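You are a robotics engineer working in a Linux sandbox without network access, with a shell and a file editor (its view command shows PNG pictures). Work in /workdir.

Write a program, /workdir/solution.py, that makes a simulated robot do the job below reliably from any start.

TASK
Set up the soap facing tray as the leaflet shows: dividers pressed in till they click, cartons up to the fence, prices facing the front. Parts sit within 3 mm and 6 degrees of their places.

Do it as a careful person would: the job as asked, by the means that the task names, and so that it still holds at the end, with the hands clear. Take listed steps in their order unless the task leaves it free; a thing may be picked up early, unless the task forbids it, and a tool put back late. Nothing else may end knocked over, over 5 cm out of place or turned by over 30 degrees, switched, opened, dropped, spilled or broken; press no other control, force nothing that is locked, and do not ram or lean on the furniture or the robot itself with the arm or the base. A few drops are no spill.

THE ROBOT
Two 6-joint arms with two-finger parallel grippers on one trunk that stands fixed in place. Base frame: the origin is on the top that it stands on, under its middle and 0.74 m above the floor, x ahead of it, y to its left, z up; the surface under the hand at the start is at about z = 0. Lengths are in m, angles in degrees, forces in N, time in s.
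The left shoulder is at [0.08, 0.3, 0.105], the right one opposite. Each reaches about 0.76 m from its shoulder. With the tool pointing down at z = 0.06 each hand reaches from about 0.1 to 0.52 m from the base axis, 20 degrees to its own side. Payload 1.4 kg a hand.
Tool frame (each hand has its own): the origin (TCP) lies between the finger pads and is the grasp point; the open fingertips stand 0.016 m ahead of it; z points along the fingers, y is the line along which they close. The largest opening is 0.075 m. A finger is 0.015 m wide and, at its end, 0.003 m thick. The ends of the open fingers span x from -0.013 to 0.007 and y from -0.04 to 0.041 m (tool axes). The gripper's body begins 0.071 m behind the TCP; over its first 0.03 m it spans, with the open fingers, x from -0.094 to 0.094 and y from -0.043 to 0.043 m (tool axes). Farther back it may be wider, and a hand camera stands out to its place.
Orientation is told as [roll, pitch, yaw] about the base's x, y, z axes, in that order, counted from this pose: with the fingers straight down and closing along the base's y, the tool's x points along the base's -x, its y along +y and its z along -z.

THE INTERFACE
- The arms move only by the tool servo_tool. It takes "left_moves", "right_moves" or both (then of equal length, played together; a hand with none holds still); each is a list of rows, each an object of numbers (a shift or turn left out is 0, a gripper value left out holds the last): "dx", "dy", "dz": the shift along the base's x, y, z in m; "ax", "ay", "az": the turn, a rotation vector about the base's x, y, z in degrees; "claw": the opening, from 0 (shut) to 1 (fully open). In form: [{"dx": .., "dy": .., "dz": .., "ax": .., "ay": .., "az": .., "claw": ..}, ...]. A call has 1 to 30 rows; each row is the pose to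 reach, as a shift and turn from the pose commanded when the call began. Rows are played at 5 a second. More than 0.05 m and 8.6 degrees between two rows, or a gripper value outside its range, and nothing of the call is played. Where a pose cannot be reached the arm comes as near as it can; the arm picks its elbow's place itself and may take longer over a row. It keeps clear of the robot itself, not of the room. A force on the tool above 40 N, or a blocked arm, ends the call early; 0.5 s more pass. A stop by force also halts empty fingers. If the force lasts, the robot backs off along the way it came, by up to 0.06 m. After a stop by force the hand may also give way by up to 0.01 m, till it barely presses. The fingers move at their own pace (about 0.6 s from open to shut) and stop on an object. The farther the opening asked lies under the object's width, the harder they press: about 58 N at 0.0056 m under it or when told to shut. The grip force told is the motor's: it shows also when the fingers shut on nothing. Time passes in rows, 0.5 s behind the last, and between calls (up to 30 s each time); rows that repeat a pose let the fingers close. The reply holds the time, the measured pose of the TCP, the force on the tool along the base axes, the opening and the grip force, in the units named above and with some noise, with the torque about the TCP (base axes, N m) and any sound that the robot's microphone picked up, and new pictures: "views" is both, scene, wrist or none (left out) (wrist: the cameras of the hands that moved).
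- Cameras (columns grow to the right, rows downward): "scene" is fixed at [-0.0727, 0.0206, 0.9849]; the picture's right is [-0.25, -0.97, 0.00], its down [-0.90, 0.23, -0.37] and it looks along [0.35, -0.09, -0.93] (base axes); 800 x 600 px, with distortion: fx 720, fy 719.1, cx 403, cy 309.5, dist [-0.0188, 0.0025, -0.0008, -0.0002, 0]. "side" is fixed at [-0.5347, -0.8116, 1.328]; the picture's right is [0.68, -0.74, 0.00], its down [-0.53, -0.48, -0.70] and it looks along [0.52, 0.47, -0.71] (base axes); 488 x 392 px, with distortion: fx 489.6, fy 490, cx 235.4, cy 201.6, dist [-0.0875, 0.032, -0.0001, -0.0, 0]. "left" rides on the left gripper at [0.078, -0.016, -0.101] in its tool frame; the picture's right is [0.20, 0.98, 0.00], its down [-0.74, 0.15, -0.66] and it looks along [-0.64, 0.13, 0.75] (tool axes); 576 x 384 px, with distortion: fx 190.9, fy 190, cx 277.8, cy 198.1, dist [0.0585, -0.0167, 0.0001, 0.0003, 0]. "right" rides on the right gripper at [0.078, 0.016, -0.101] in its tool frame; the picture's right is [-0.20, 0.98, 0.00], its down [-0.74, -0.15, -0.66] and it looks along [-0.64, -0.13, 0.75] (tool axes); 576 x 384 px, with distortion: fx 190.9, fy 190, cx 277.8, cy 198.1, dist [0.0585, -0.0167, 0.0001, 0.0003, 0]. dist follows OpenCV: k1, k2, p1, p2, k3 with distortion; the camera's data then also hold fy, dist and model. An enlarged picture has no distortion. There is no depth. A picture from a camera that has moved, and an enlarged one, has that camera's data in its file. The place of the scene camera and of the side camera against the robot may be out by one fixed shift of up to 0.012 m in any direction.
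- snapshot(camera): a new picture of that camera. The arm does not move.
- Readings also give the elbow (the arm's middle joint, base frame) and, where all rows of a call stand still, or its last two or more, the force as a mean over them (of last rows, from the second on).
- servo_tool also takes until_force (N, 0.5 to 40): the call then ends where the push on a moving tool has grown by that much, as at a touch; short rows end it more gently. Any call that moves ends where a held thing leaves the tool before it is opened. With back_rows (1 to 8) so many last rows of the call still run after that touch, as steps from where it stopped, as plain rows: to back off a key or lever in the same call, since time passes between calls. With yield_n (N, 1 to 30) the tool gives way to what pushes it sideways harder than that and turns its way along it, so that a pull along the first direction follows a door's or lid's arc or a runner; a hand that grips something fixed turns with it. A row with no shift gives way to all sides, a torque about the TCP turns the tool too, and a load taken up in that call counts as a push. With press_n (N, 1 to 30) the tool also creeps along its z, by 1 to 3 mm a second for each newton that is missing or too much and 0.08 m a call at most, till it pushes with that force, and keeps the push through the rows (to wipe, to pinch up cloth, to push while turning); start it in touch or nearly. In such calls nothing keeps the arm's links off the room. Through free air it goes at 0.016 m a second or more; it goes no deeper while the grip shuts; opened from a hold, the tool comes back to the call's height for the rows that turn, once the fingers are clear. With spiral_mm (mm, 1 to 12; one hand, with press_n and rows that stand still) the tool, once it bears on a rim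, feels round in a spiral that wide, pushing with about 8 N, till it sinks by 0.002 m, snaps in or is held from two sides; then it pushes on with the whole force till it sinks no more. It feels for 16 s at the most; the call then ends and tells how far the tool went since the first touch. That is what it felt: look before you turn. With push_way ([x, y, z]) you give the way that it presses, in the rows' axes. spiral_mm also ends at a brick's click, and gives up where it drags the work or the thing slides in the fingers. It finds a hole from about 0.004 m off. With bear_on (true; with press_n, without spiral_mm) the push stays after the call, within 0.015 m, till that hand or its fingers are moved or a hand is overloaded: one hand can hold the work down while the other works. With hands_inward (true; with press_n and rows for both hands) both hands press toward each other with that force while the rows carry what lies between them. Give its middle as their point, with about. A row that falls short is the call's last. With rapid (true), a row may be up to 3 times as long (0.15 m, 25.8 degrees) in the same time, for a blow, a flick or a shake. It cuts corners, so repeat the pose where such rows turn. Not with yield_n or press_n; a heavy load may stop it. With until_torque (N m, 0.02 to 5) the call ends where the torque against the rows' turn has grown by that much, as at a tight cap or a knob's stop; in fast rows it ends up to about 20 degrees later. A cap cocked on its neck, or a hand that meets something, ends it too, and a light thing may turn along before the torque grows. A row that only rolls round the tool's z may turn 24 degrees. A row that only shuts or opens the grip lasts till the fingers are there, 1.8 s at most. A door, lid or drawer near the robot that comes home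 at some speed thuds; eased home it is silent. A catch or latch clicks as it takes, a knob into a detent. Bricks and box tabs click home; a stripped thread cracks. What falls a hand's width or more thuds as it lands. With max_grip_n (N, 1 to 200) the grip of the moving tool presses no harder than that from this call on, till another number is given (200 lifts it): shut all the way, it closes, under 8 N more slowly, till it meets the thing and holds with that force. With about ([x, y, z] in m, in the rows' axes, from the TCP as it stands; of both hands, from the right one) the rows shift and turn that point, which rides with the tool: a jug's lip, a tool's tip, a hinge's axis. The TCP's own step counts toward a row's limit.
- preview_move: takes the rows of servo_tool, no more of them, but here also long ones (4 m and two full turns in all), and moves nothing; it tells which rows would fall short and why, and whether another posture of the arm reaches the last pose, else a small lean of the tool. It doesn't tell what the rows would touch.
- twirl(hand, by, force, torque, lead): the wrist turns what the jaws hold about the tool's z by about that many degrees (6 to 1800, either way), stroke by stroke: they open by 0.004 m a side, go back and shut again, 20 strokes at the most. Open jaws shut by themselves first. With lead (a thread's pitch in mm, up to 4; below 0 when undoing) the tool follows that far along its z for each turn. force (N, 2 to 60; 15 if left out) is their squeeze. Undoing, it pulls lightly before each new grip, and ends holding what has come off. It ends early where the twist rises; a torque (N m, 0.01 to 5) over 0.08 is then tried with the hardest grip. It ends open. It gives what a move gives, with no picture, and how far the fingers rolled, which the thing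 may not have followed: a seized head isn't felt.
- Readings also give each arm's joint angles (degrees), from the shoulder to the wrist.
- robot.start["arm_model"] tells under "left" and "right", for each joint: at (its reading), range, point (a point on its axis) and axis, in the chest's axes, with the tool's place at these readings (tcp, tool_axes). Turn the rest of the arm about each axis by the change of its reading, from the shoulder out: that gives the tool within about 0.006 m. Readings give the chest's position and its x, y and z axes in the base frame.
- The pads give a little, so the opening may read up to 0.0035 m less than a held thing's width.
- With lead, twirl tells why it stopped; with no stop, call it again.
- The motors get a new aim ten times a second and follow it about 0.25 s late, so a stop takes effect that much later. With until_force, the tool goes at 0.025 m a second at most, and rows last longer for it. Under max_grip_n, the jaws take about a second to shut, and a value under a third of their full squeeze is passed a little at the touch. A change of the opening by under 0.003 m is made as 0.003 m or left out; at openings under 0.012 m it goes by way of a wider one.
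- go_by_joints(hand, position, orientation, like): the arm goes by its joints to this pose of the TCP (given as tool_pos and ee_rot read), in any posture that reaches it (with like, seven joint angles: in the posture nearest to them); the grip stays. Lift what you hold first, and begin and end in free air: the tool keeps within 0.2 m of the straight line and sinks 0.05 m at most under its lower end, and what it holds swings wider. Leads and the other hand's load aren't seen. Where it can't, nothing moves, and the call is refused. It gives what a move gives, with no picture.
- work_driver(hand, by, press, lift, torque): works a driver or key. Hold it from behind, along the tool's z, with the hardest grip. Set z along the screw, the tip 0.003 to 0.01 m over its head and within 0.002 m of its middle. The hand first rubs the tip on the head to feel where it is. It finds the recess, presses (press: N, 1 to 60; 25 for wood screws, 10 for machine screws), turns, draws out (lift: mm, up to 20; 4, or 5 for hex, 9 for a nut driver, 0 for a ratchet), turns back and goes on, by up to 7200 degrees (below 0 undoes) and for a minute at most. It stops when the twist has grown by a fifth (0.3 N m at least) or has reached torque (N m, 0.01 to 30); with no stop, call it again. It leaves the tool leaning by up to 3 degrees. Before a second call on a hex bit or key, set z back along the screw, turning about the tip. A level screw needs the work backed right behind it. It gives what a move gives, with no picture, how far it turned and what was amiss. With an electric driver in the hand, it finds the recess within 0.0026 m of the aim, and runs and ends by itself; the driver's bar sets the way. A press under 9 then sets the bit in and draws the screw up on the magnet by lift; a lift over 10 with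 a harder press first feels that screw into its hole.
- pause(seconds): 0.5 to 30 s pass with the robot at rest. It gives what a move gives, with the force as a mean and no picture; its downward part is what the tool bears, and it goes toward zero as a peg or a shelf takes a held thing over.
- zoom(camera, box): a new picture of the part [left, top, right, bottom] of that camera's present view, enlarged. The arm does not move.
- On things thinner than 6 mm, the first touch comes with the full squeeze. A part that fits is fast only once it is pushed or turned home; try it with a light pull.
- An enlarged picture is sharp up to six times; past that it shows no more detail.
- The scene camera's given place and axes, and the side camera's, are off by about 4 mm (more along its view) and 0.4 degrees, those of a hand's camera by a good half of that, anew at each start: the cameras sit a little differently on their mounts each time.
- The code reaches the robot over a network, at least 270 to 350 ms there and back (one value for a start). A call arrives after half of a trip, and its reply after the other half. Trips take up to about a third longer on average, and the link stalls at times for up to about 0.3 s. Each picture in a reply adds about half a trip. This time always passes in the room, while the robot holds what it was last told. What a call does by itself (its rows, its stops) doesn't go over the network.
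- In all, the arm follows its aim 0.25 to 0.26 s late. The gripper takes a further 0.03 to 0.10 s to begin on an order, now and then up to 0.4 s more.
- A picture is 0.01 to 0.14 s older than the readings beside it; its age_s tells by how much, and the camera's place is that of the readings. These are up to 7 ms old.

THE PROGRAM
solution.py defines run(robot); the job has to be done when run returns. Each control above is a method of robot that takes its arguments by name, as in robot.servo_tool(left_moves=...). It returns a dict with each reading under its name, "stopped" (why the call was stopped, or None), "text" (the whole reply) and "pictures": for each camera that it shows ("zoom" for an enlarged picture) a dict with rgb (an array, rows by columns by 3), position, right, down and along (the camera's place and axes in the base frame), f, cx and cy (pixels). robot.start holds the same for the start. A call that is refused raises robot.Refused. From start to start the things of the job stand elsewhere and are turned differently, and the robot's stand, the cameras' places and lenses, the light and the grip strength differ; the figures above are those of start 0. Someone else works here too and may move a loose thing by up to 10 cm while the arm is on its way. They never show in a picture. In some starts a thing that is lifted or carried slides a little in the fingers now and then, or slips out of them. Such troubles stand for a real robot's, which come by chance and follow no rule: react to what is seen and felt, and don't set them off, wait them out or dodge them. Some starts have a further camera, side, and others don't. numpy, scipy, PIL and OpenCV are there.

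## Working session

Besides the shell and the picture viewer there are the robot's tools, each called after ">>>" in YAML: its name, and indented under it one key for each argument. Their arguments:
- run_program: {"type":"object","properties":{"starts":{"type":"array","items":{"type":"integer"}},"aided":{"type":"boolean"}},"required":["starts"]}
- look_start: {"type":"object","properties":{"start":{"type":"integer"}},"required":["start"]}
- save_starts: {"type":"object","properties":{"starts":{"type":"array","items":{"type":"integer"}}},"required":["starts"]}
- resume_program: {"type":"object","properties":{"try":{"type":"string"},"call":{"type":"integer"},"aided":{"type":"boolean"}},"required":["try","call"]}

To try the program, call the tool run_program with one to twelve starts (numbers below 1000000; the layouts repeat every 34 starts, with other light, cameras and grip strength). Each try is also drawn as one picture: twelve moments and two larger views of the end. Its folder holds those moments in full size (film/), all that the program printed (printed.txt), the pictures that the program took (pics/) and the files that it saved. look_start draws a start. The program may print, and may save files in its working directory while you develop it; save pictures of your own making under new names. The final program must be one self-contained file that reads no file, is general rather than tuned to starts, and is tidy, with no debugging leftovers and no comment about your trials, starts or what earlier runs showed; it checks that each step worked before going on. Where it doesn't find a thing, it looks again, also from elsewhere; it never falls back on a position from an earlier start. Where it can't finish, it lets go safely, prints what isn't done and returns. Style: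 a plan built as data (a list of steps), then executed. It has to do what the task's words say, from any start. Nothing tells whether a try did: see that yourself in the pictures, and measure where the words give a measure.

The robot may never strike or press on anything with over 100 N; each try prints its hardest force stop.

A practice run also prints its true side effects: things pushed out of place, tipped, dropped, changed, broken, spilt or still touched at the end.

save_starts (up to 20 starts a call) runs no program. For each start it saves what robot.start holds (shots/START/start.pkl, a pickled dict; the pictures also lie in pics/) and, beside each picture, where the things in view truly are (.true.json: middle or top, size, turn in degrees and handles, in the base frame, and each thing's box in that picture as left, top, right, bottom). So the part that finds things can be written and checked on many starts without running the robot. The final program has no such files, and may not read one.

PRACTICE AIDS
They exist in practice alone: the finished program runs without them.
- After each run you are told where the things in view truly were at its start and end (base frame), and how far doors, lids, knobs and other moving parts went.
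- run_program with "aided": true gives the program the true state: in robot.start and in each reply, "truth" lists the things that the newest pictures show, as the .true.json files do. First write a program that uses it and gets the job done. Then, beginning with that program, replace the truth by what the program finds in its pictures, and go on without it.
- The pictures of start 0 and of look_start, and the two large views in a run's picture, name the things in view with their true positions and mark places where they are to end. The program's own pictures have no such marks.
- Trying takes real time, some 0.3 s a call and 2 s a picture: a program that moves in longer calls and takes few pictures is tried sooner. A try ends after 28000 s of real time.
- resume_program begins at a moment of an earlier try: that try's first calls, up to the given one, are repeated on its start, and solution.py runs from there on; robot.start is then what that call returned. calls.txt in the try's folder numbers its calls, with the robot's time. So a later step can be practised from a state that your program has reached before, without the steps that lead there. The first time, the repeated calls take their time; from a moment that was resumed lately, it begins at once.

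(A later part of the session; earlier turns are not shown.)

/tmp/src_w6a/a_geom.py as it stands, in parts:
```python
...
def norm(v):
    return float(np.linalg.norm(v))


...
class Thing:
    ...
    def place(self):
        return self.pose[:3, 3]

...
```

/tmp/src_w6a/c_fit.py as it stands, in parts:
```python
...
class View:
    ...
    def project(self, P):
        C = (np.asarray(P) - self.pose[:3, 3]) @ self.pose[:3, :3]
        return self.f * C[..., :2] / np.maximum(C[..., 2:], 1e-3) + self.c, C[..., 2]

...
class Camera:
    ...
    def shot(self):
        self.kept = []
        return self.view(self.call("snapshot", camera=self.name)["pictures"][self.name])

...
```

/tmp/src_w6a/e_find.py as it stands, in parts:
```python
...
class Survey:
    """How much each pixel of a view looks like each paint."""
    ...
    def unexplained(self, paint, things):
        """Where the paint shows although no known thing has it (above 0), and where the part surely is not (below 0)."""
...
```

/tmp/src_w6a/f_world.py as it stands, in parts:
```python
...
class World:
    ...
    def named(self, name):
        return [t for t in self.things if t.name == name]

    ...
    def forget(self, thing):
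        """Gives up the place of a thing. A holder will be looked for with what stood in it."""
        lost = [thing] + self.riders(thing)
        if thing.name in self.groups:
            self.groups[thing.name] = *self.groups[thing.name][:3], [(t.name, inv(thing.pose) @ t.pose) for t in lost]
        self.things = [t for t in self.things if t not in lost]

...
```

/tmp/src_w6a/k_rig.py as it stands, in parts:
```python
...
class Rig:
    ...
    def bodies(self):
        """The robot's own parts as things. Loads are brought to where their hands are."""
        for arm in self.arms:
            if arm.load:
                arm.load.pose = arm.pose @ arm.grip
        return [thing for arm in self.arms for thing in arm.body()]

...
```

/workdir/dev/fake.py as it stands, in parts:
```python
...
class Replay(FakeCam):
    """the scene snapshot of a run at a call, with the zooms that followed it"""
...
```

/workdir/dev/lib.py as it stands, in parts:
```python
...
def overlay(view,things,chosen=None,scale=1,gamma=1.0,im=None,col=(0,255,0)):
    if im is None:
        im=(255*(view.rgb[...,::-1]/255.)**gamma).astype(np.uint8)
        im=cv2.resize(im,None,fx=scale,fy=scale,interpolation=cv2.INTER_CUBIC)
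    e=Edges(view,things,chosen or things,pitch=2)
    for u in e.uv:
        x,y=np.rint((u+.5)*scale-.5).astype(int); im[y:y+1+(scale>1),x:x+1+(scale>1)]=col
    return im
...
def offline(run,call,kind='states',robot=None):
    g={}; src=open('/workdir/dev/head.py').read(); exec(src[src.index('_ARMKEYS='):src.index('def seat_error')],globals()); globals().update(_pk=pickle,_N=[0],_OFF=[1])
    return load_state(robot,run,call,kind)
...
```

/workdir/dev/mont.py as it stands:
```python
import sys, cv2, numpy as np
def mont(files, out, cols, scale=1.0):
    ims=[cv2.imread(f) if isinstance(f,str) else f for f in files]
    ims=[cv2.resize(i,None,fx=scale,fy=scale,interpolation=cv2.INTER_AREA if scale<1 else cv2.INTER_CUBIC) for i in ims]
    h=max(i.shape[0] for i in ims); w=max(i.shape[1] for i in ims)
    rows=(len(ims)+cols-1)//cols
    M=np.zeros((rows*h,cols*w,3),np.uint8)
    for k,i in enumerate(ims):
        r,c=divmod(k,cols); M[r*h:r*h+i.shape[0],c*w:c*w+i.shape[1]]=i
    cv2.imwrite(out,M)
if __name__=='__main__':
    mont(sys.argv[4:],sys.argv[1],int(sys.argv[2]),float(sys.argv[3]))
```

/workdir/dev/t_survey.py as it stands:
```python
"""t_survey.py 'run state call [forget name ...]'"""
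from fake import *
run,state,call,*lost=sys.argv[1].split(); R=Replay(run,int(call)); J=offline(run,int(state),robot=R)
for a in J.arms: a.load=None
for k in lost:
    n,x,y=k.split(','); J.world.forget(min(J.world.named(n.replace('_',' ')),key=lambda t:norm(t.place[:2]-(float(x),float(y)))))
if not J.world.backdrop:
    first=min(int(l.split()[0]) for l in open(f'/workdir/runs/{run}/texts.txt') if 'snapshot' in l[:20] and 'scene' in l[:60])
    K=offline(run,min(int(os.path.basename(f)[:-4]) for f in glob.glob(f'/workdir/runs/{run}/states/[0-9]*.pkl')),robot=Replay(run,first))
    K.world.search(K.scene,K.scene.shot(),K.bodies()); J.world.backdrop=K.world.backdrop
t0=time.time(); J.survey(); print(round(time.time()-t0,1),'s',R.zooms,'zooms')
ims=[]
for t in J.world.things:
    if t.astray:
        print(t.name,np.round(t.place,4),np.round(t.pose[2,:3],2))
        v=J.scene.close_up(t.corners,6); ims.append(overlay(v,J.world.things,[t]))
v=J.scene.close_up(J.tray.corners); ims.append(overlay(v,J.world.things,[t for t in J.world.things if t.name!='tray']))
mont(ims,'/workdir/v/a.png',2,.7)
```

```bash
cd /workdir && export OMP_NUM_THREADS=1 && cat dev/lib.py dev/head.py dev/sum.sh; cd dev && python t_survey.py '018_start7 495 502 yellow_ticket,0.165,-0.175' 2>&1 | tail -20
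```

```text
import glob,sys,time,pickle,json
sys.path.insert(0,'/workdir/dev')
SCORES=[]
def trace(*a):
    if len(sys.argv)==2: print(*a)
for _f in sorted(glob.glob('/workdir/src/*.py')): exec(compile(open(_f).read(),_f,'exec'))
from mont import mont
from truth import truth,start
def overlay(view,things,chosen=None,scale=1,gamma=1.0,im=None,col=(0,255,0)):
    if im is None:
        im=(255*(view.rgb[...,::-1]/255.)**gamma).astype(np.uint8)
        im=cv2.resize(im,None,fx=scale,fy=scale,interpolation=cv2.INTER_CUBIC)
    e=Edges(view,things,chosen or things,pitch=2)
    for u in e.uv:
        x,y=np.rint((u+.5)*scale-.5).astype(int); im[y:y+1+(scale>1),x:x+1+(scale>1)]=col
    return im
def true_things(T):
    out=[]
    for t in T:
        n=t['name']; c=t['centre']; P=shift(*c)@turn(Z,t['yaw']*DEG)
        if 'base' in n: out.append(Thing('tray',shift(c[0],c[1],0)@turn(Z,t['yaw']*DEG)))
        elif 'ticket' in n: out.append(Thing(n.split()[0]+' ticket',P@turn(X,-t['tilt']*DEG)))
        elif 'carton' in n: out.append(Thing(n.split()[0]+' carton',P))
        else: out.append(Thing(n.split()[-1],P))
    return out
def logcall(*a): pass
def loglook(*a): pass
def save_case(*a): pass
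def offline(run,call,kind='states',robot=None):
    g={}; src=open('/workdir/dev/head.py').read(); exec(src[src.index('_ARMKEYS='):src.index('def seat_error')],globals()); globals().update(_pk=pickle,_N=[0],_OFF=[1])
    return load_state(robot,run,call,kind)
np.set_printoptions(linewidth=200,suppress=True,precision=2)
def seat_error(*a): return ''
import os
def picture_of(run,call):
    d=f'/workdir/runs/{run}'; calls=[int(l.split()[0]) for l in open(d+'/texts.txt') if l.split()[1] in('zoom','snapshot')]
    files=sorted((f for f in glob.glob(d+'/pics/*.json') if not os.path.basename(f).startswith('000')),key=lambda f:int(os.path.basename(f).split('_')[0]))
    f=files[calls.index(call)]; P=json.load(open(f)); P['rgb']=cv2.imread(f[:-4]+'png')[...,::-1].copy(); return P
import pickle as _pk, time as _tm, os as _os
SCORES=[]; _N=[0,0]; _TRUTH=[[]]; _T0=_tm.time()
np.set_printoptions(linewidth=200,suppress=True)
def trace(*a):
    with open('trace.txt','a') as f: print(f'[{_N[0]}]',*a,file=f)
def logcall(name,args,reply):
    _N[0]+=1
    if reply.get('truth'):
        _TRUTH[0]=reply['truth']; _os.makedirs('cases',exist_ok=True); _pk.dump(reply['truth'],open(f'cases/{_N[0]}.truth','wb'))
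    with open('texts.txt','a') as f: print(_N[0],name,{k:(v if not k.endswith('moves') else len(v)) for k,v in args.items()},reply['text'].replace('\n',' | '),file=f)
    if 'heard' in reply['text']: trace('HEARD',reply['text'].partition('heard:')[2].split('\n')[0])
    if reply['stopped']: trace('STOPPED',reply['stopped'])
def _overlay(view,things,chosen,im=None,col=(0,255,0)):
    im=view.rgb[...,::-1].copy() if im is None else im
    for u in Edges(view,things,chosen,pitch=3).uv: im[int(round(u[1])),int(round(u[0]))]=col
    return im
def _truth_error(rig,part):
    T=_TRUTH[0]
    if isinstance(T,dict): T=T.get('things',T)
    try:
        tr=[t for t in T if 'base' in t['name']]
        c=[t for t in T if t['name'].split()[-1]==part.kind]
        if not tr or not c: return ''
        P=shift(*tr[0]['centre'][:2],0)@turn(Z,tr[0]['yaw']*DEG)
        mine=apply(inv(rig.tray.pose),part.place)
        yaw=turn(Z,heading(rig.tray.pose[:3,0])); P=shift(*tr[0]['centre'][:2],0)@yaw
        t=min(c,key=lambda t:norm(apply(inv(P),t['centre'])-mine))
        true=apply(inv(P),t['centre'])
        return f" true {np.round(true*1000,1)} tilt {t['tilt']} est-true {np.round((mine-true)*1000,1)}" if norm(mine-true)<0.03 else ''
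    except Exception as e: return repr(e)
def loglook(rig,arm,view,things,fit,seen):
    _os.makedirs('looks',exist_ok=True); cv2.imwrite(f'looks/{_N[0]:04d}.jpg',_overlay(view,things,fit.chosen),[cv2.IMWRITE_JPEG_QUALITY,92,cv2.IMWRITE_JPEG_SAMPLING_FACTOR,cv2.IMWRITE_JPEG_SAMPLING_FACTOR_444])
    k=(1e3,)*3+(57.3,)*3; main=fit.chosen[-1]
    trace('look',arm.side[0],'OK' if seen else 'FAILED',' '.join(f'{t.kind[:3]}:{fit.share(t):.2f}/{fit.count.get(t,0)}' for t in fit.chosen),'hand',np.round(fit.freedoms[-1].change*k,1),*(['grip' if arm.load else 'part',np.round(fit.freedoms[-2].change*k,1)] if len(fit.freedoms)>1 else []),_truth_error(rig,main))
_OFF=[0]
_ARMKEYS='q aim mount ahead behind opening parked in_step shut unsure grip first_grip force torque'.split()
def _state(J):
    T=J.world.things; ix=lambda t: T.index(t) if t in T else None
    return dict(things=[(t.name,t.pose,t.doubt,t.astray) for t in T],eye=J.eye.pose,steps=J.steps,fast=J.world.fast,groups=J.world.groups,tried=[(J.arms.index(a),k,p) for a,k,p in J.tried],
        arms=[dict({k:getattr(a,k) for k in _ARMKEYS},load=ix(a.load),leg=a.leg and (a.leg.tool,a.leg.width,a.leg.depth),offset=(a.offset.state,a.offset.cover,a.offset.last)) for a in J.arms])
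def save_state(J):
    _os.makedirs('states',exist_ok=True)
    if not _os.path.exists('states/start.pkl'): _pk.dump(dict(J.robot.start),open('states/start.pkl','wb'))
    _pk.dump(dict(_state(J),clutter=(J.clutter.height.astype(np.float32),J.clutter.away),backdrop=J.world.backdrop and {k:v.astype(np.float16) for k,v in J.world.backdrop.items()}),open(f'states/{_N[0]}.pkl','wb'))
def save_case(J,arm,target,doubt,zoom):
    if _OFF[0]: return
    _os.makedirs('cases',exist_ok=True)
    _pk.dump(dict(_state(J),arm=J.arms.index(arm),target=target and J.world.things.index(target),doubt=doubt,zoom=zoom),open(f'cases/{_N[0]+1}.pkl','wb'))
class _Shim:
    def __init__(self,robot,start): self.__dict__.update(robot=robot,start=start)
    def __getattr__(self,k): return getattr(self.robot,k)
def load_state(robot,run,call,kind='states'):
    d=f'/workdir/runs/{run}/states'; S=_pk.load(open(f'{d}/../{kind}/{call}.pkl','rb')); J=Job(_Shim(robot,_pk.load(open(f'{d}/start.pkl','rb'))))
    T=J.world.things=[Thing(*t[:2]) for t in S['things']]; J.eye.pose=S['eye']; J.clutter.height,J.clutter.away=S.get('clutter',(J.clutter.height,J.clutter.away)); J.S=S; J.world.backdrop=S.get('backdrop') and {k:v.astype(np.float32) for k,v in S['backdrop'].items()}; J.steps=S['steps']; J.world.fast=S['fast']; J.world.groups=S['groups']; J.tried=[(J.arms[a],k,p) for a,k,p in S['tried']]
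    for t,s in zip(T,S['things']): t.doubt=s[2]; t.astray=len(s)>3 and s[3]
    for a,D in zip(J.arms,S['arms']):
        for k in _ARMKEYS: setattr(a,k,D.get(k,False))
        a.load=None if D['load'] is None else T[D['load']]; a.offset.state,a.offset.cover,a.offset.last=D['offset']; a.leg=D['leg'] and Leg(a,a.load,*D['leg'])
    _N[0]=call
    return J
def seat_error(world,part):
    class R: tray=world.named('tray')[0] if world.named('tray') else None
    return _truth_error(R,part) if R.tray and part is not R.tray else ''
#!/bin/bash
# short account of runs: dev/sum.sh 015
cd /workdir/runs
for d in $1*; do echo "## $d  $(tail -1 $d/trace.txt | cut -d']' -f1)] steps $(grep -c ===== $d/trace.txt) drops $(grep -c dropped $d/trace.txt) press $(grep -c press $d/trace.txt) rests $(grep -c rests $d/trace.txt) $(grep ===== $d/trace.txt | tail -1 | awk '{print $NF}')s"
grep -E 'TROUBLE|SLID|FAILED|STOP|FORGET|inspect|in place|thud' $d/trace.txt | cut -c1-${2:-150} | head -${3:-14}; grep -E 'Not done|Giving|Error' $d/printed.txt | head -3; done
   seated tray 0.85 [ 0.1 -0.   0.1] 
   seated fence 0.92 [-0.1 -0.1 -0.3] 
   seated sled 0.74 [ 0.  -0.  -2.6] 
   seated sled 0.72 [-0.   0.1  0.4] 
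   seated sled 0.71 [-0.  -0.   0.4] 
   seated pink ticket 0.95 [-0.1 -0.  -0.1] 
   seated green ticket 0.66 [-0.1 -0.1  0.6] 
astray yellow (550, 317) 0.25 [] []
astray yellow (156, 100) 0.21 [] []
astray yellow (197, 98) 0.21 [] []
1.4 s 1 zooms
```

```bash
cd /workdir/dev && export OMP_NUM_THREADS=1 && cat > t_dbg.py <<'E'
from fake import *
run='018_start7'; R=Replay(run,502); J=offline(run,495,robot=R)
for a in J.arms: a.load=None
J.world.forget(min(J.world.named('yellow ticket'),key=lambda t:norm(t.place[:2]-(0.165,-0.175))))
view=J.scene.shot(); b=J.bodies()
S=Survey(view,b+J.world.things)
seen,against=S.unexplained('yellow',J.world.things+b)
im=overlay(view,J.world.things+b)
g=lambda m:cv2.cvtColor((np.clip(m,0,1)*255).astype(np.uint8),cv2.COLOR_GRAY2BGR)
print(view.project(np.array([[0.145,-0.265,0.005]]))[0])
mont([im,g(seen),g(J.world.backdrop['yellow']),g(S.open*1.)],'/workdir/v/a.png',2,1)
E
python t_dbg.py
```

```text
[[431.13 374.66]]
```

View /workdir/v/a.png

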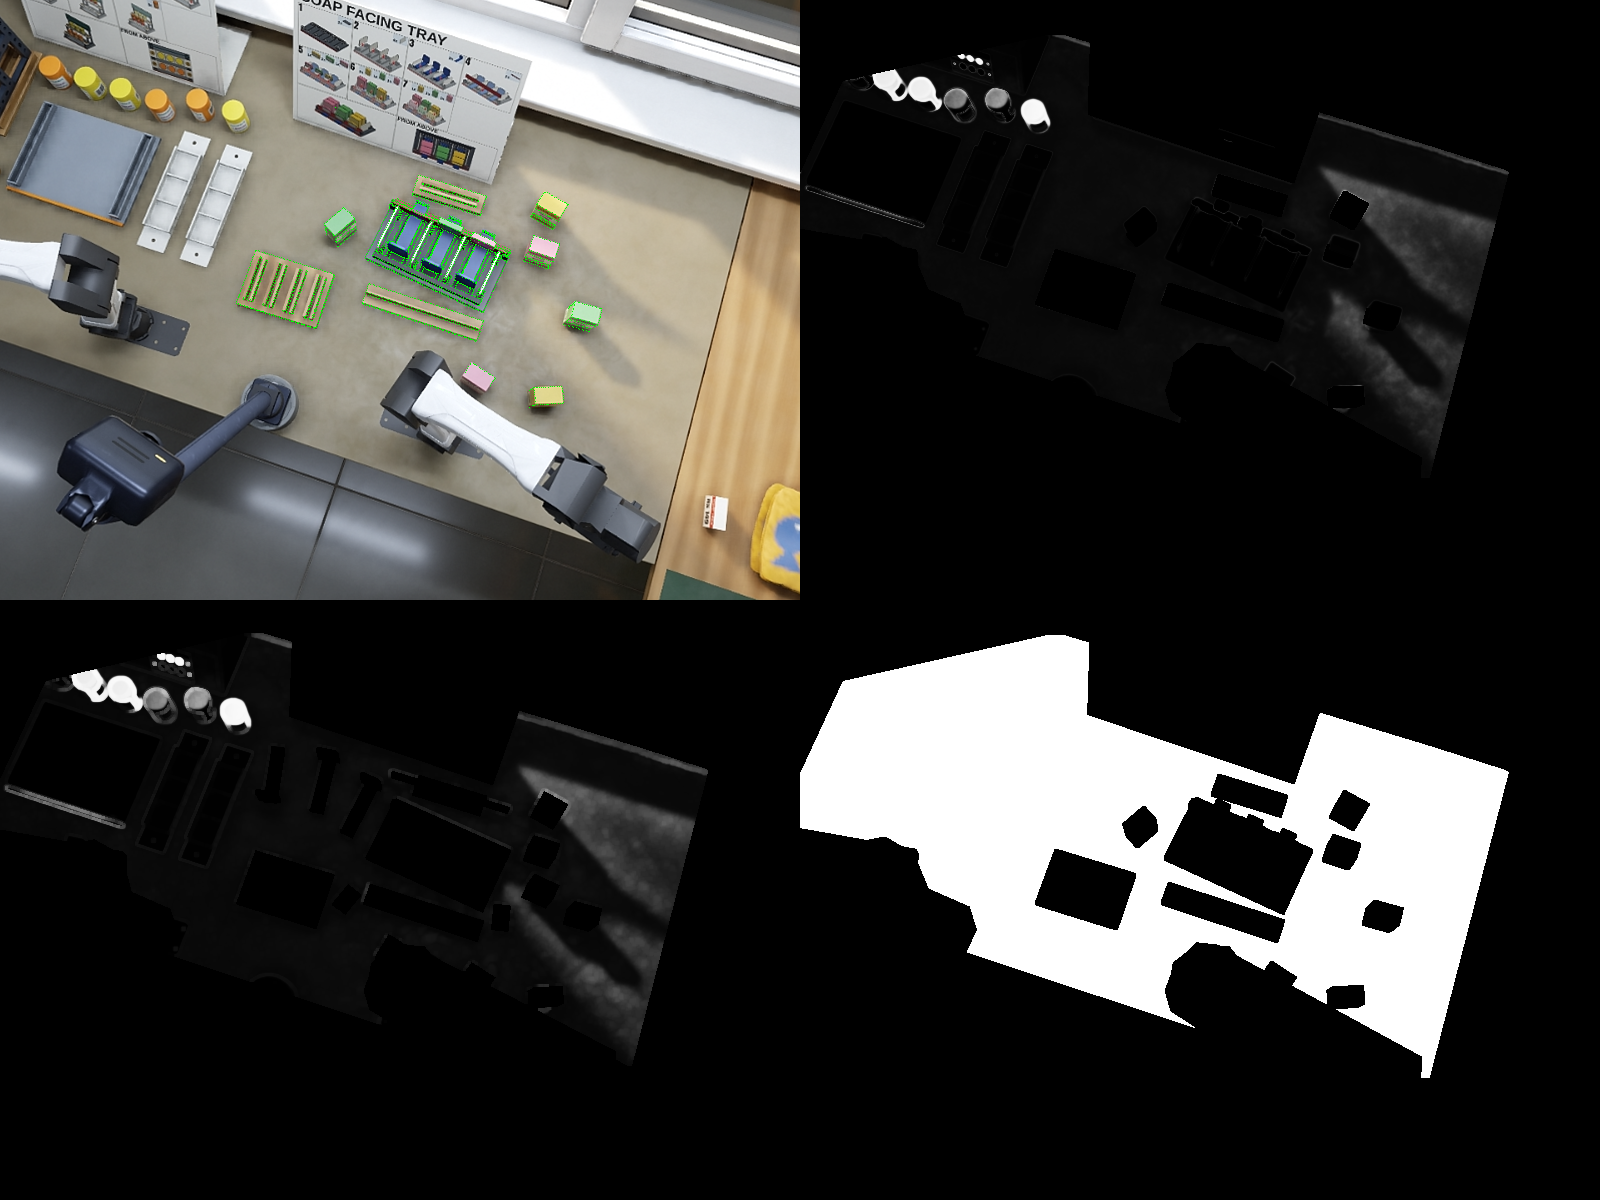

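```bash
cd /workdir && cat src/i_plan.py src/h_room.py dev/t_route.py
```

```text
# ---------------------------------------------------------------- choosing grasps

# Ways to hold a part, in its own axes: the box that is held (mm), the way the fingers close, the way they come in
# (and whether also from the other side), how deep they reach (mm), the places across (mm), and a price.
PLATE, BAR = ((-2, -46, -23), (2, 46, 23)), ((-120, -2, -12.5), (120, 2, 12.5))
PADDLE, LIP = ((-21, 52, -19.3), (21, 57, 27)), ((-13, -57, -27), (13, -50, -16.7))
BLOCK, CLIP = ((-25, -15, -36), (25, 15, 36)), ((-24, -5.2, -15.25), (24, 5.2, 15.25))
HOLDS = {
    "divider": [(PLATE, X, -Z, False, 25, (0, -24, 24), 0), (PLATE, X, Y, True, 24, (0,), 0.5), (PLATE, Z, X, True, 3.7, (0, -22, 22), 0.5)],
    "fence": [(BAR, Y, Z, True, 14, (0, -12, 12, -60, 60), 0), (BAR, Z, Y, True, 3.7, (0, -50, 50), 0.5)],
    "sled": [(PADDLE, X, -Z, False, 22, (0,), 0), (PADDLE, Y, -Z, False, 22, (0,), 0.2), (PADDLE, Y, X, True, 22, (6,), 0.5),
             (PADDLE, X, Y, True, 4.5, (0, 10), 1), (LIP, X, -Z, False, 9.5, (0,), 2.5)],
    "carton": [(BLOCK, X, Z, True, 24, (0,), 0), (BLOCK, Y, Z, True, 24, (0,), 0.1),
               (BLOCK, X, Y, True, 22, (0, -18, 18), 0.2), (BLOCK, Y, X, True, 24, (0, -18, 18), 0.2)],
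    "ticket": [(CLIP, X, Y, True, 8.8, (0, -6, 6), 0), (CLIP, Y, -Z, False, 14, (0,), 0), (CLIP, X, -Z, False, 14, (0,), 0.4),
               (CLIP, Z, Y, True, 8.8, (0, -12, 12), 0.4)]}
FINGER_OUTLINE = np.array([[5.5, 0, 16], [-6, 0, 16], [-26, 0, -8]]) * MM

# The turns that leave a part looking the same, and the ways in which it can be set down on the table.
ALIKE = {"divider": HALF_TURNS[:1], "fence": HALF_TURNS, "carton": HALF_TURNS[:1], "sled": [], "ticket": []}
STABLE = {"divider": [], "fence": [], "carton": [UPRIGHT], "sled": [UPRIGHT], "ticket": [ON_BACK]}
NO_ROUTE = np.inf, None


@lru_cache(maxsize=None)
def grasps(kind, eager):
    """All grasps of a kind of part: the tool's pose in its frame, the width held, the depth and the price.

    Eager ones also lie all along the part, and reach less deep."""
    found = []
    for span, close, inward, either, deep, usual, price in HOLDS[kind]:
        lo, hi = np.array(span) * MM
        across = np.abs(cross(close, inward))
        spare = (hi - lo) @ across / 2 / MM - 8
        holds = [(deep, place, price + 0.008 * abs(place)) for place in usual]
        holds += [(depth, place, price + 1 + 0.008 * abs(place)) for depth in {deep, min(deep, 9)} if eager
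                  for place in np.linspace(-spare, spare, 2 * min(4, round(spare / 13)) + 1) * (spare > 6.5)]
        for way, (depth, place, cost), lean, y in product((inward, -inward)[:1 + either], holds, np.arange(-50, 51, 10) * DEG, (close, -close)):
            z = rot(close * lean) @ way
            R = np.array([cross(y, z), y, z]).T
            sunk = depth * MM - (FINGER_OUTLINE @ R.T @ way).max()
            at = (lo + hi) / 2 + way * (sunk - (hi - lo) / 2) + across * (place * MM + (z @ across) / (z @ way) * (sunk - depth * MM / 2))
            found.append((frame(R, at), (hi - lo) @ close, depth * MM, cost))
    return found


class Leg:
    """One hand's share in moving a part: its grasp, how it takes the part, and where it brings it."""

    def __init__(self, arm, part, tool, width, depth):
        self.arm, self.part, self.tool, self.width, self.depth = arm, part, tool, width, depth
        self.gap = self.rise_in = self.rise_out = self.to = self.holder = None
        self.is_last = self.in_place = False


def opened(width, gap):
    return float(np.clip(width + 2 * gap, 0.012, Arm.FULL))


def cheapest(*routes):
    return min(routes, key=lambda route: route[0], default=NO_ROUTE)


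def is_near(pose, seat):
    """Whether a part stands in its seat but for a small shift or turn."""
    d = gap(seat, pose)
    return norm(d[:2]) < 0.012 and abs(d[2]) < 0.002 and norm(d[3:]) < 10 * DEG


class Planner:
    """Finds how to get a part to its goal: in one hand, from hand to hand, or by way of a place to set it down.

    A route is a price and the legs to go next. An eager planner also takes a part where there is hardly room for that."""

    GAPS, RELEASE = (0.009, 0.0055, 0.0028), 0.0035

    def __init__(self, arms, things, clutter, tried, part, goal, eager=False):
        self.arms, self.clutter, self.tried, self.part, self.eager = arms, clutter, tried, part, eager
        self.things = [t for t in things if t is not part]
        held = [(inv(arm.grip), arm.leg.width, arm.leg.depth, 0) for arm in arms if arm.load is part]
        self.tools, self.widths, self.depths, self.prices = (np.array(column) for column in zip(*grasps(part.kind, eager), *held))
        self.goals = [goal] + [goal @ T for T in ALIKE[part.kind]]
        self.held, self.in_place = bool(held), not held and not part.astray and any(is_near(part.pose, g) for g in self.goals)
        self.rise_in, self.rise_out = (0.04, 0.04) if self.in_place else (self.rise(part.pose), self.rise(goal))

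    def variant(self, part, goal, without=()):
        return Planner(self.arms, [t for t in self.things if t not in without], self.clutter, self.tried, part, goal)

    def rise(self, pose):
        """How far the part has to go straight up from a pose to be clear of its neighbours."""
        heights = np.arange(0.03, 0.121, 0.006)
        tight = clearances(placed(lifted(pose, heights), part_skin(self.part.name)), self.things, 0.015).min(1) < 0.0135
        return heights[min(np.flatnonzero(tight).max(initial=-1) + 1, len(heights) - 1)]

    def stand(self, arm, pose, rise, gap, among=True):
        """The price of each grasp for coming straight down on the part at a pose; infinite where it cannot be done."""
        prices, tools, eager = np.full(len(self.tools), np.inf), pose @ self.tools, self.eager and pose is self.part.pose
        some = np.flatnonzero((tools[:, 2, 2] < -np.cos(56 * DEG)) & (np.abs(tools[:, 2, 1]) < (0.75 if eager else 0.42)) & among)
        if not len(some):
            return prices
        path = lifted(tools[some], np.linspace(0, rise, 4))
        margin = arm.joints(path[:, ::3])[1].min(1)
        for width in set(self.widths[some]):
            alike = (self.widths[some] == width) & (margin > 2.5 * DEG)
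            points, need = hand_skin(arm.sign, round(opened(width, gap) / MM))
            own = slack(path[alike], points, need, [Thing(self.part.name, pose)], 0.006, False).min(1, initial=1)
            room = slack(path[alike], points, need, self.things + FIXTURES, 0.006).min(1, initial=1)
            room = np.minimum(room, np.where((some[alike] == len(self.tools) - 1) & self.held, 1, own))
            lean = np.arccos(np.clip(-tools[some[alike], 2, 2], -1, 1))
            price = (0.3 * (lean / (30 * DEG)) ** 2 + 1.5 * np.exp(-margin[alike] / (5 * DEG)) + 1.5 * np.exp(-room.clip(0) / (1.5 * MM)) - room.clip(max=0) / MM
                     + self.clutter.price(placed(path[alike, 0], points[::5])))
            prices[some[alike]] = np.where(room > (-2.5 if eager else -0.3) * MM, price, np.inf)
        return prices

    def failed(self, arm, pose):
        """What each grasp costs more for being like one that has failed this hand at that place."""
        extra = np.zeros(len(self.tools))
        for other, kind, tool in self.tried:
            if other is arm and kind == self.part.kind:
                off = pose @ self.tools - tool
                extra += 1.2 * np.exp(-np.abs(off[:, :3, :3]).sum((1, 2)) ** 2 - (off[:, :3, 3] ** 2).sum(1) / 0.03 ** 2)
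        return extra

    @cached_property
    def takes(self):
        """For each arm, gap and grasp: the price of taking the part where it is."""
        if self.held:
            return {arm: np.where((np.arange(len(self.tools)) == len(self.tools) - 1) & (arm.load is self.part), 0, np.inf)[None]
                    for arm in self.arms}
        return {arm: np.array([self.stand(arm, self.part.pose, self.rise_in, gap) + 0.5 * k for k, gap in enumerate(self.GAPS[:2 + self.eager])])
                + self.prices + self.failed(arm, self.part.pose) for arm in self.arms}

    @cached_property
    def puts(self):
        """For each arm, goal and grasp: the price of putting the part there."""
        return {arm: np.array([self.stand(arm, goal, self.rise_out, self.RELEASE) + self.failed(arm, goal)
                               + (np.inf if self.in_place and not is_near(self.part.pose, goal) else 0) for goal in self.goals])
                for arm in self.arms}

    def leg(self, arm, number):
        return Leg(arm, self.part, self.tools[number], self.widths[number], self.depths[number])

    def first_leg(self, arm, number):
        leg = self.leg(arm, number)
        leg.gap, leg.rise_in = self.GAPS[self.takes[arm][:, number].argmin()], self.rise_in
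        return leg

    def has_way_out(self, leg, pose, rise):
        """Whether the hand can get up from over the part at this pose, without the part and with it."""
        q = leg.arm.joints(moved(pose @ leg.tool, Z * rise))[0]
        movers = (Mover(leg.arm, self.things + [Thing(self.part.name, pose)], opened(leg.width, self.RELEASE)),
                  Mover(leg.arm, self.things, leg.width, self.part, inv(leg.tool)))
        return all(mover.raised(q) is not None for mover in movers[:2 - self.in_place])

    def can_start(self, leg):
        return self.held or self.has_way_out(leg, self.part.pose, self.rise_in)

    def ends_at_goal(self, leg, number):
        leg.to, leg.rise_out = self.goals[self.puts[leg.arm][:, number].argmin()], self.rise_out
        leg.holder, leg.is_last = next(t for t in self.things if t.name == "tray"), True
        return self.has_way_out(leg, leg.to, leg.rise_out)

    @cached_property
    def direct(self):
        options = sorted((price, k, number) for k, arm in enumerate(self.arms)
                         for number, price in enumerate(self.takes[arm].min(0) + self.puts[arm].min(0)) if price < np.inf)
        for price, k, number in options[:8]:
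            leg = self.first_leg(self.arms[k], number)
            leg.in_place = self.in_place
            if self.can_start(leg) and self.ends_at_goal(leg, number):
                return price, [leg]
        return NO_ROUTE

    # -- by way of a place to set the part down

    def free_poses(self, rests, towards):
        """Ways to set the part on the table with room round it: for each turn, the best few places well apart."""
        spots = np.mgrid[0.13:0.52:0.015, -0.45:0.46:0.015, 0:1].reshape(3, -1).T
        room = np.minimum(clearances(spots + 0.004 * Z, self.things + FIXTURES, 0.05), self.clutter.distance(spots))
        spots, poses = spots[room > 0.026], []
        for rest, yaw in product(resting(self.part.name, *rests) if len(spots) else (), np.arange(0, 360, 30) * DEG):
            pose = turn(Z, yaw) @ rest
            points = spots[:, None] + apply(pose, part_skin(self.part.name)[::3]) * (1, 1, 0) + 0.004 * Z
            room = np.minimum(clearances(points, self.things + FIXTURES, 0.04), self.clutter.distance(points)).min(1)
            worth = np.where(room > 0.014, room - 0.08 * np.linalg.norm(spots[:, :2] - towards, axis=1), -np.inf)
            for _ in range(5):
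                if worth.max() > -np.inf:
                    poses.append(moved(pose, spots[worth.argmax()]))
                    worth[np.linalg.norm(spots - spots[worth.argmax()], axis=1) < 0.09] = -np.inf
        return poses

    def free_slots(self):
        """The poses that the part can have in empty slots, each with its holder."""
        slots = empty_slots(self.part.name, self.things + [self.part, Thing(self.part.name, self.goals[0])])
        return [(pose @ T, holder) for pose, holder in slots for T in [UPRIGHT] + ALIKE[self.part.kind]]

    def set_downs(self, places):
        """For each place that a hand can bring the part to: the price and the leg."""
        takes, routes = [self.takes[arm].min(0) for arm in self.arms], []
        for pose, holder in places:
            prices = np.array([p + self.failed(arm, pose) + self.stand(arm, pose, 0.036, self.RELEASE, p < p.min() + 1.5)
                               for arm, p in zip(self.arms, takes)])
            if prices.min() < np.inf:
                k, number = np.unravel_index(prices.argmin(), prices.shape)
                leg = self.first_leg(self.arms[k], number)
                leg.to, leg.holder = pose, holder
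                routes.append((prices.min() + 1.5, [leg]))
        return routes

    def can_set_down(self, leg):
        leg.rise_out = self.rise(leg.to)
        return self.can_start(leg) and self.has_way_out(leg, leg.to, leg.rise_out)

    @cached_property
    def stations(self):
        poses = self.free_poses(STABLE[self.part.kind], (0.28, self.goals[0][1, 3] / 2))
        return self.set_downs([(pose, None) for pose in poses] + self.free_slots())

    def by_station(self, then):
        """Sets the part down, so that it can go on from there "direct" or "hand_to_hand"."""
        def outlook(pose):
            puts = [self.puts[arm].min(0) for arm in self.arms]
            if then == "direct":
                return min((p + self.prices + self.stand(arm, pose, 0.036, self.GAPS[0], p < p.min() + 0.8)).min() for arm, p in zip(self.arms, puts))
            return min((self.prices + self.stand(arm, pose, 0.036, self.GAPS[0], (self.prices < 0.01) & (p.min() < np.inf))).min() + p.min()
                       for arm, p in zip(self.arms, puts[::-1]))

        best = NO_ROUTE
        options = sorted((price + outlook(legs[0].to), k) for k, (price, legs) in enumerate(self.stations))
        for hope, k in options[:8]:
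            price, legs = self.stations[k]
            if hope + (0.3 if then == "direct" else 2.5) < best[0] and self.can_set_down(legs[0]):
                best = cheapest(best, (price + getattr(self.variant(Thing(self.part.name, legs[0].to), self.goals[0]), then)[0], legs))
        return best

    def aside(self, rests, avoid=()):
        """Sets the part down anywhere that is well away from some places."""
        places = [(pose, None) for pose in self.free_poses(rests, self.part.place[:2])] + self.free_slots()
        routes = self.set_downs([(pose, holder) for pose, holder in places if all(norm(pose[:2, 3] - p[:2]) > 0.15 for p in avoid)])
        return next((route for route in sorted(routes, key=lambda route: route[0])[:12] if self.can_set_down(route[1][0])), NO_ROUTE)

    def put_away(self):
        """Frees the hand: sets its load down as it usually rests or, failing that, on a side that it can stand on."""
        route = self.aside(STABLE[self.part.kind])
        return route if route[1] else self.aside(SIX_SIDES)

    # -- from hand to hand

    def pair_room(self, giver, a, taker, b):
        """The least room between the two hands, while one comes in and the other backs off."""
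        steps = np.array([shift(0, 0, -d) for d in (0, 0.012, 0.025, 0.045)])
        giving, taking = (round(opened(self.widths[k], 0.006) / MM) for k in (a, b))
        rooms = [slack(self.tools[k] @ steps, *hand_skin(arm.sign, opening), [Thing("hand", self.tools[j], hand_shape(other.sign, span))], 0.012, False)
                 for arm, k, opening, other, j, span in ((taker, b, taking, giver, a, round(self.widths[a] / MM)),
                                                         (giver, a, giving, taker, b, round(self.widths[b] / MM)))]
        return np.min(rooms)

    def meeting(self, giving, taking):
        """The part's pose in the air at which both hands hold it most easily, and its price."""
        rng, best = np.random.default_rng(0), None
        for spread in (None, 0.25, 0.1):
            if spread is None:
                poses = np.tile(np.eye(4), (5000, 1, 1))
                poses[:, :3, :3] = Rotation.from_quat(rng.normal(size=(5000, 4))).as_matrix()
                poses[:, :3, 3] = rng.uniform((0.2, -0.15, 0.11), (0.4, 0.15, 0.22), (5000, 3))
            else:
                poses = np.array([moved(pose, rng.normal(size=6) * spread * (0.1, 0.1, 0.1, 1, 1, 1)) for pose in best for _ in range(100)] + list(best))
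            prices = 5 * np.abs(poses[:, 2, 3] - 0.13)
            for leg in (giving, taking):
                q, margin = leg.arm.joints(np.stack([poses @ leg.tool, poses @ leg.tool @ shift(0, 0, -0.05)]))
                margin = margin.min(0)
                prices += np.exp(-(margin - 6 * DEG).clip(-0.5) / (8 * DEG)) + 0.2 * (q[0, :, 4] - np.pi / 2) ** 2 + 0.15 * q[0, :, 3] ** 2
            order = np.argsort(prices)[:25]
            poses, prices = poses[order], prices[order]
            for leg in (giving, taking):
                tools = poses @ leg.tool
                mover = Mover(leg.arm, self.things, leg.width, self.part, inv(leg.tool))
                low = placed(tools, mover.points)[..., 2].min(1)
                prices += 60 * (mover.HIGH - low).clip(0) + 200 * (mover.WIDE - mover.room(leg.arm.joints(tools)[0]))
            best = poses[np.argsort(prices)[:5]]
        giver = giving.arm.body(giving.arm.joints(best[0] @ giving.tool)[0], giving.width)
        q, margin = taking.arm.joints(best[0] @ taking.tool @ shift(0, 0, -0.05))
        apart = Mover(taking.arm, giver, taking.width).room(q[None])[0]
        return best[0], prices.min() if apart > 0.008 and margin > 3 * DEG else np.inf

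    @cached_property
    def hand_to_hand(self):
        options = []
        for giver, taker in (self.arms, self.arms[::-1]):
            takes, puts = self.takes[giver].min(0), self.puts[taker].min(0) + self.prices
            pairs = sorted((takes[a] + puts[b], a, b) for a in np.argsort(takes)[:60] for b in np.argsort(puts)[:60]
                           if takes[a] + puts[b] < np.inf and self.tools[a, :3, 2] @ self.tools[b, :3, 2] < np.cos(65 * DEG))
            for price, a, b in pairs[:120]:
                room = self.pair_room(giver, a, taker, b)
                if room > 0:
                    options.append((price + 2 * np.exp(-room / (3 * MM)) + 1.5, len(options), giver, a, taker, b))
        best, failures = NO_ROUTE, {}
        for price, _, giver, a, taker, b in sorted(options):
            kin = (giver, *np.sign(np.rint(self.tools[[a, b], :3, 1])).ravel())
            if price + 0.5 > best[0] or failures.get(kin, 0) >= 3:
                continue
            failures[kin] = failures.get(kin, 0) + 1
            giving, taking = self.first_leg(giver, a), self.leg(taker, b)
            giving.to, extra = self.meeting(giving, taking)
            if price + extra < best[0] and extra < 4 and self.can_start(giving) and self.ends_at_goal(taking, b):
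                best = price + extra, [giving, taking]
        return best

    # -- the choice

    def best(self):
        """The simplest route that is good enough, or else the cheapest."""
        best = self.direct
        for other, enough in ((lambda: self.by_station("direct"), 3.5), (lambda: self.hand_to_hand, 4.5),
                              (lambda: self.by_station("hand_to_hand"), 6.5)):
            if best[0] > enough and not self.in_place:
                best = cheapest(best, other())
        return best

    def make_room(self, loose):
        """Moves a loose neighbour that keeps the hands from the part."""
        near = sorted((t for t in loose if t in self.things and norm(t.place - self.part.place) < 0.15), key=lambda t: norm(t.place - self.part.place))
        for count in (1, 2, 3):
            options = []
            for group in combinations(near[:4], count):
                freed = self.variant(self.part, self.goals[0], group)
                options.append((min(prices.min() for prices in freed.takes.values()), len(options), freed, group))
            for hope, _, freed, group in sorted(options)[:2]:
                price = freed.best()[0] if hope < 2 else np.inf
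                for thing in group if price < np.inf else ():
                    around = Planner(self.arms, self.things + [self.part], self.clutter, self.tried, thing, moved(thing.pose, Z))
                    extra, legs = around.aside(STABLE[thing.kind], [self.part.place])
                    if legs:
                        return price + count * extra, legs
        return NO_ROUTE

    def route(self, loose):
        best = self.best()
        if best[0] > 6.5 and not self.held and not self.eager:
            best = cheapest(best, self.make_room(loose))
        return self.put_away() if best[0] == np.inf and self.held else best

# ---------------------------------------------------------------- room to move

def skin(solids, spacing):
    """Points all over the solids' faces, their corners among them."""
    points = []
    for s in solids:
        for triangle in s.corners[ConvexHull(s.corners).simplices]:
            n = int(2 * np.linalg.norm(triangle - np.roll(triangle, 1, 0), axis=1).max() / spacing) + 1
            points.append(np.array([(i, j, n - i - j) for i in range(n + 1) for j in range(n + 1 - i)]) @ triangle / n)
    points = np.vstack(points)
    return np.vstack([s.corners for s in solids] + [points[np.unique(np.floor(points / spacing), axis=0, return_index=True)[1]]])


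@lru_cache(maxsize=None)
def hand_skin(sign, opening_mm):
    """Points on the hand, and the room that each needs: the farther from the fingertips, the more."""
    solids = hand_shape(sign, opening_mm).solids
    points = np.vstack([skin(solids[k:6:3], s * MM) for k, s in enumerate((4.5, 8, 12))] + [skin(solids[6:], 22 * MM)])
    return points, 0.05 * np.hypot(points[:, 0], points[:, 2] - 0.016) - 0.3 * MM


@lru_cache(maxsize=None)
def part_skin(name):
    return skin(SHAPES[name].solids, 9 * MM)


def clearances(points, things, limit):
    """How far each point is from the nearest thing (somewhat less off its corners), up to the limit."""
    flat = points.reshape(-1, 3)
    x, y, z = np.ascontiguousarray(flat.T)
    nearest, lo, hi = np.full(len(flat), limit), np.array([x.min(), y.min(), z.min()]), np.array([x.max(), y.max(), z.max()])
    for thing in things:
        corners = thing.corners
        a, b = corners.min(0) - limit, corners.max(0) + limit
        if (a > hi).any() or (b < lo).any():
            continue
        near = np.flatnonzero((z < b[2]) & (x > a[0]) & (x < b[0]) & (y > a[1]) & (y < b[1]))
        local = np.ascontiguousarray(apply(inv(thing.pose), flat[near]).T)
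        for s in thing.shape.solids if len(near) else ():
            a, b = s.corners.min(0) - limit, s.corners.max(0) + limit
            some = np.flatnonzero((local[0] > a[0]) & (local[0] < b[0]) & (local[1] > a[1]) & (local[1] < b[1]) & (local[2] < b[2]))
            away = (s.planes[:, :3] @ local[:, some] + s.planes[:, 3:]).max(0)
            nearest[near[some]] = np.minimum(nearest[near[some]], away)
    return nearest.reshape(points.shape[:-1])


def placed(poses, points):
    """The points at each of the poses."""
    return points @ poses[..., :3, :3].swapaxes(-1, -2) + poses[..., None, :3, 3]


def slack(poses, points, need, things, limit=0.02, table=True):
    """For each pose: the least room that the points have beyond their need."""
    if not poses.size:
        return np.zeros(poses.shape[:-2])
    points = placed(poses, points)
    room = clearances(points, things, limit + need.max())
    return np.minimum(((np.minimum(room, points[..., 2] + 6 * MM - np.minimum(5 * need, 6 * MM).clip(0)) if table else room) - need).min(-1), limit)


FIXTURES = [Thing("fixtures", np.eye(4), Shape([s])) for s in (
    link_solid(0.01 * Z, Z, 0.055), box(770, 900, -900, 900, 0, 600, "unknown"),
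    *(link_solid(np.array([0.06, y, 0]), np.array([0.06, y, 0.11]), 0.052) for y in (-0.3, 0.3)))]


class Mover:
    """Finds ways through free air for one hand, with its load, among things."""

    HIGH = 0.105
    WIDE = 0.015

    def __init__(self, arm, things, opening, load=None, grip=None):
        self.arm, self.things = arm, things + FIXTURES
        self.points, self.need = hand_skin(arm.sign, round(opening / MM))
        if load:
            held = apply(grip, part_skin(load.name))
            self.points, self.need = np.vstack([self.points, held]), np.r_[self.need, np.full(len(held), 2 * MM)]
        self.tall = [t for t in things if t.name in ("leaflet", "hand", "arm")] + FIXTURES[:2]

    def room(self, q):
        """The least room that the hand, its load and the forearm have at each posture."""
        _, joints, _ = self.arm.chain.forward(q)
        forearm = joints[:, 2, None] + np.linspace(0.3, 1, 5)[:, None] * (joints[:, 3] - joints[:, 2])[:, None]
        hand = slack(self.arm.offset.pose(q), self.points, self.need, self.things, self.WIDE)
        return np.minimum(hand, clearances(forearm, self.tall, 0.08).min(1) - 0.055)

    def is_clear(self, *postures, spare=1.5 * MM):
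        """Whether the way by these postures is free. Near its ends it may be as narrow as they are."""
        path = [postures[0]]
        for q in postures[1:]:
            path += list(np.linspace(path[-1], q, 3 + int(np.abs(q - path[-1]).max() / (3 * DEG)))[1:])
        path = np.array(path)
        along = np.r_[0, np.cumsum(np.linalg.norm(np.diff(self.arm.chain.pose(path)[:, :3, 3], axis=0), axis=1))]
        ends = self.room(path[[0, -1]]) - spare
        wanted = np.minimum((ends + 0.1 * (np.c_[along, along[-1] - along] - 0.02).clip(0)).min(1), 0.8 * self.WIDE - spare)
        return all((self.room(path[k::4]) >= wanted[k::4]).all() for k in (2, 0, 1, 3) if k < len(path))

    def raised(self, q, extra=0.0):
        """A posture over this one that is high enough to travel from, and has a free way to it; or None."""
        T = self.arm.offset.pose(q)
        out = unit((T[:3, 3] - self.arm.chain.points[0]) * (1, 1, 0))
        options = sorted((lean / 12 + abs(back) / 0.025, lean, back) for lean in range(0, 61, 6) for back in (0, 0.025, 0.05, 0.1, -0.04))
        poses = np.array([moved(T, np.r_[-back * out, cross(out, Z) * lean * DEG]) for _, lean, back in options])
        poses[:, 2, 3] += np.maximum(self.HIGH + extra - placed(poses, self.points)[..., 2].min(1), 0)
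        postures, margin = self.arm.joints(poses)
        fair = postures[margin > 2 * DEG][:12]
        return next((p for p, room in zip(fair, self.room(fair)) if room > 0.008 and self.is_clear(q, p)), None) if len(fair) else None

    def way(self, start, end):
        """Postures that lead from one high posture to another."""
        if self.is_clear(start, end):
            return [end]
        rng = np.random.default_rng(0)
        spread = np.array([0.15, 0.3, 0.25, 0.3, 0.25, 0.4]) * np.linspace(0.3, 1.6, 90)[:, None]
        for shares in ((0.5,), (0.15, 0.85)):
            vias = start + np.multiply.outer(shares, end - start)[None] + (rng.normal(size=(90, 6)) * spread - spread * (0, 0.7, 0, 0, 0, 0))[:, None]
            vias = np.clip(vias, self.arm.chain.least + 0.05, self.arm.chain.most - 0.05)
            for via in vias[self.room(vias.reshape(-1, 6)).reshape(90, -1).min(1) >= 0.9 * self.WIDE]:
                if self.is_clear(start, *via, end):
                    return [*via, end]
        raise Trouble(f"the {self.arm.side} arm finds no free way")
from fake import *
run,call,*step=sys.argv[1].split(); J=offline(run,int(call),robot=Replay); step=J.next_step(); print(step)
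t0=time.time()
try: J.route(step)
except Trouble as t: print(t)
print(round(time.time()-t0),'s')
```

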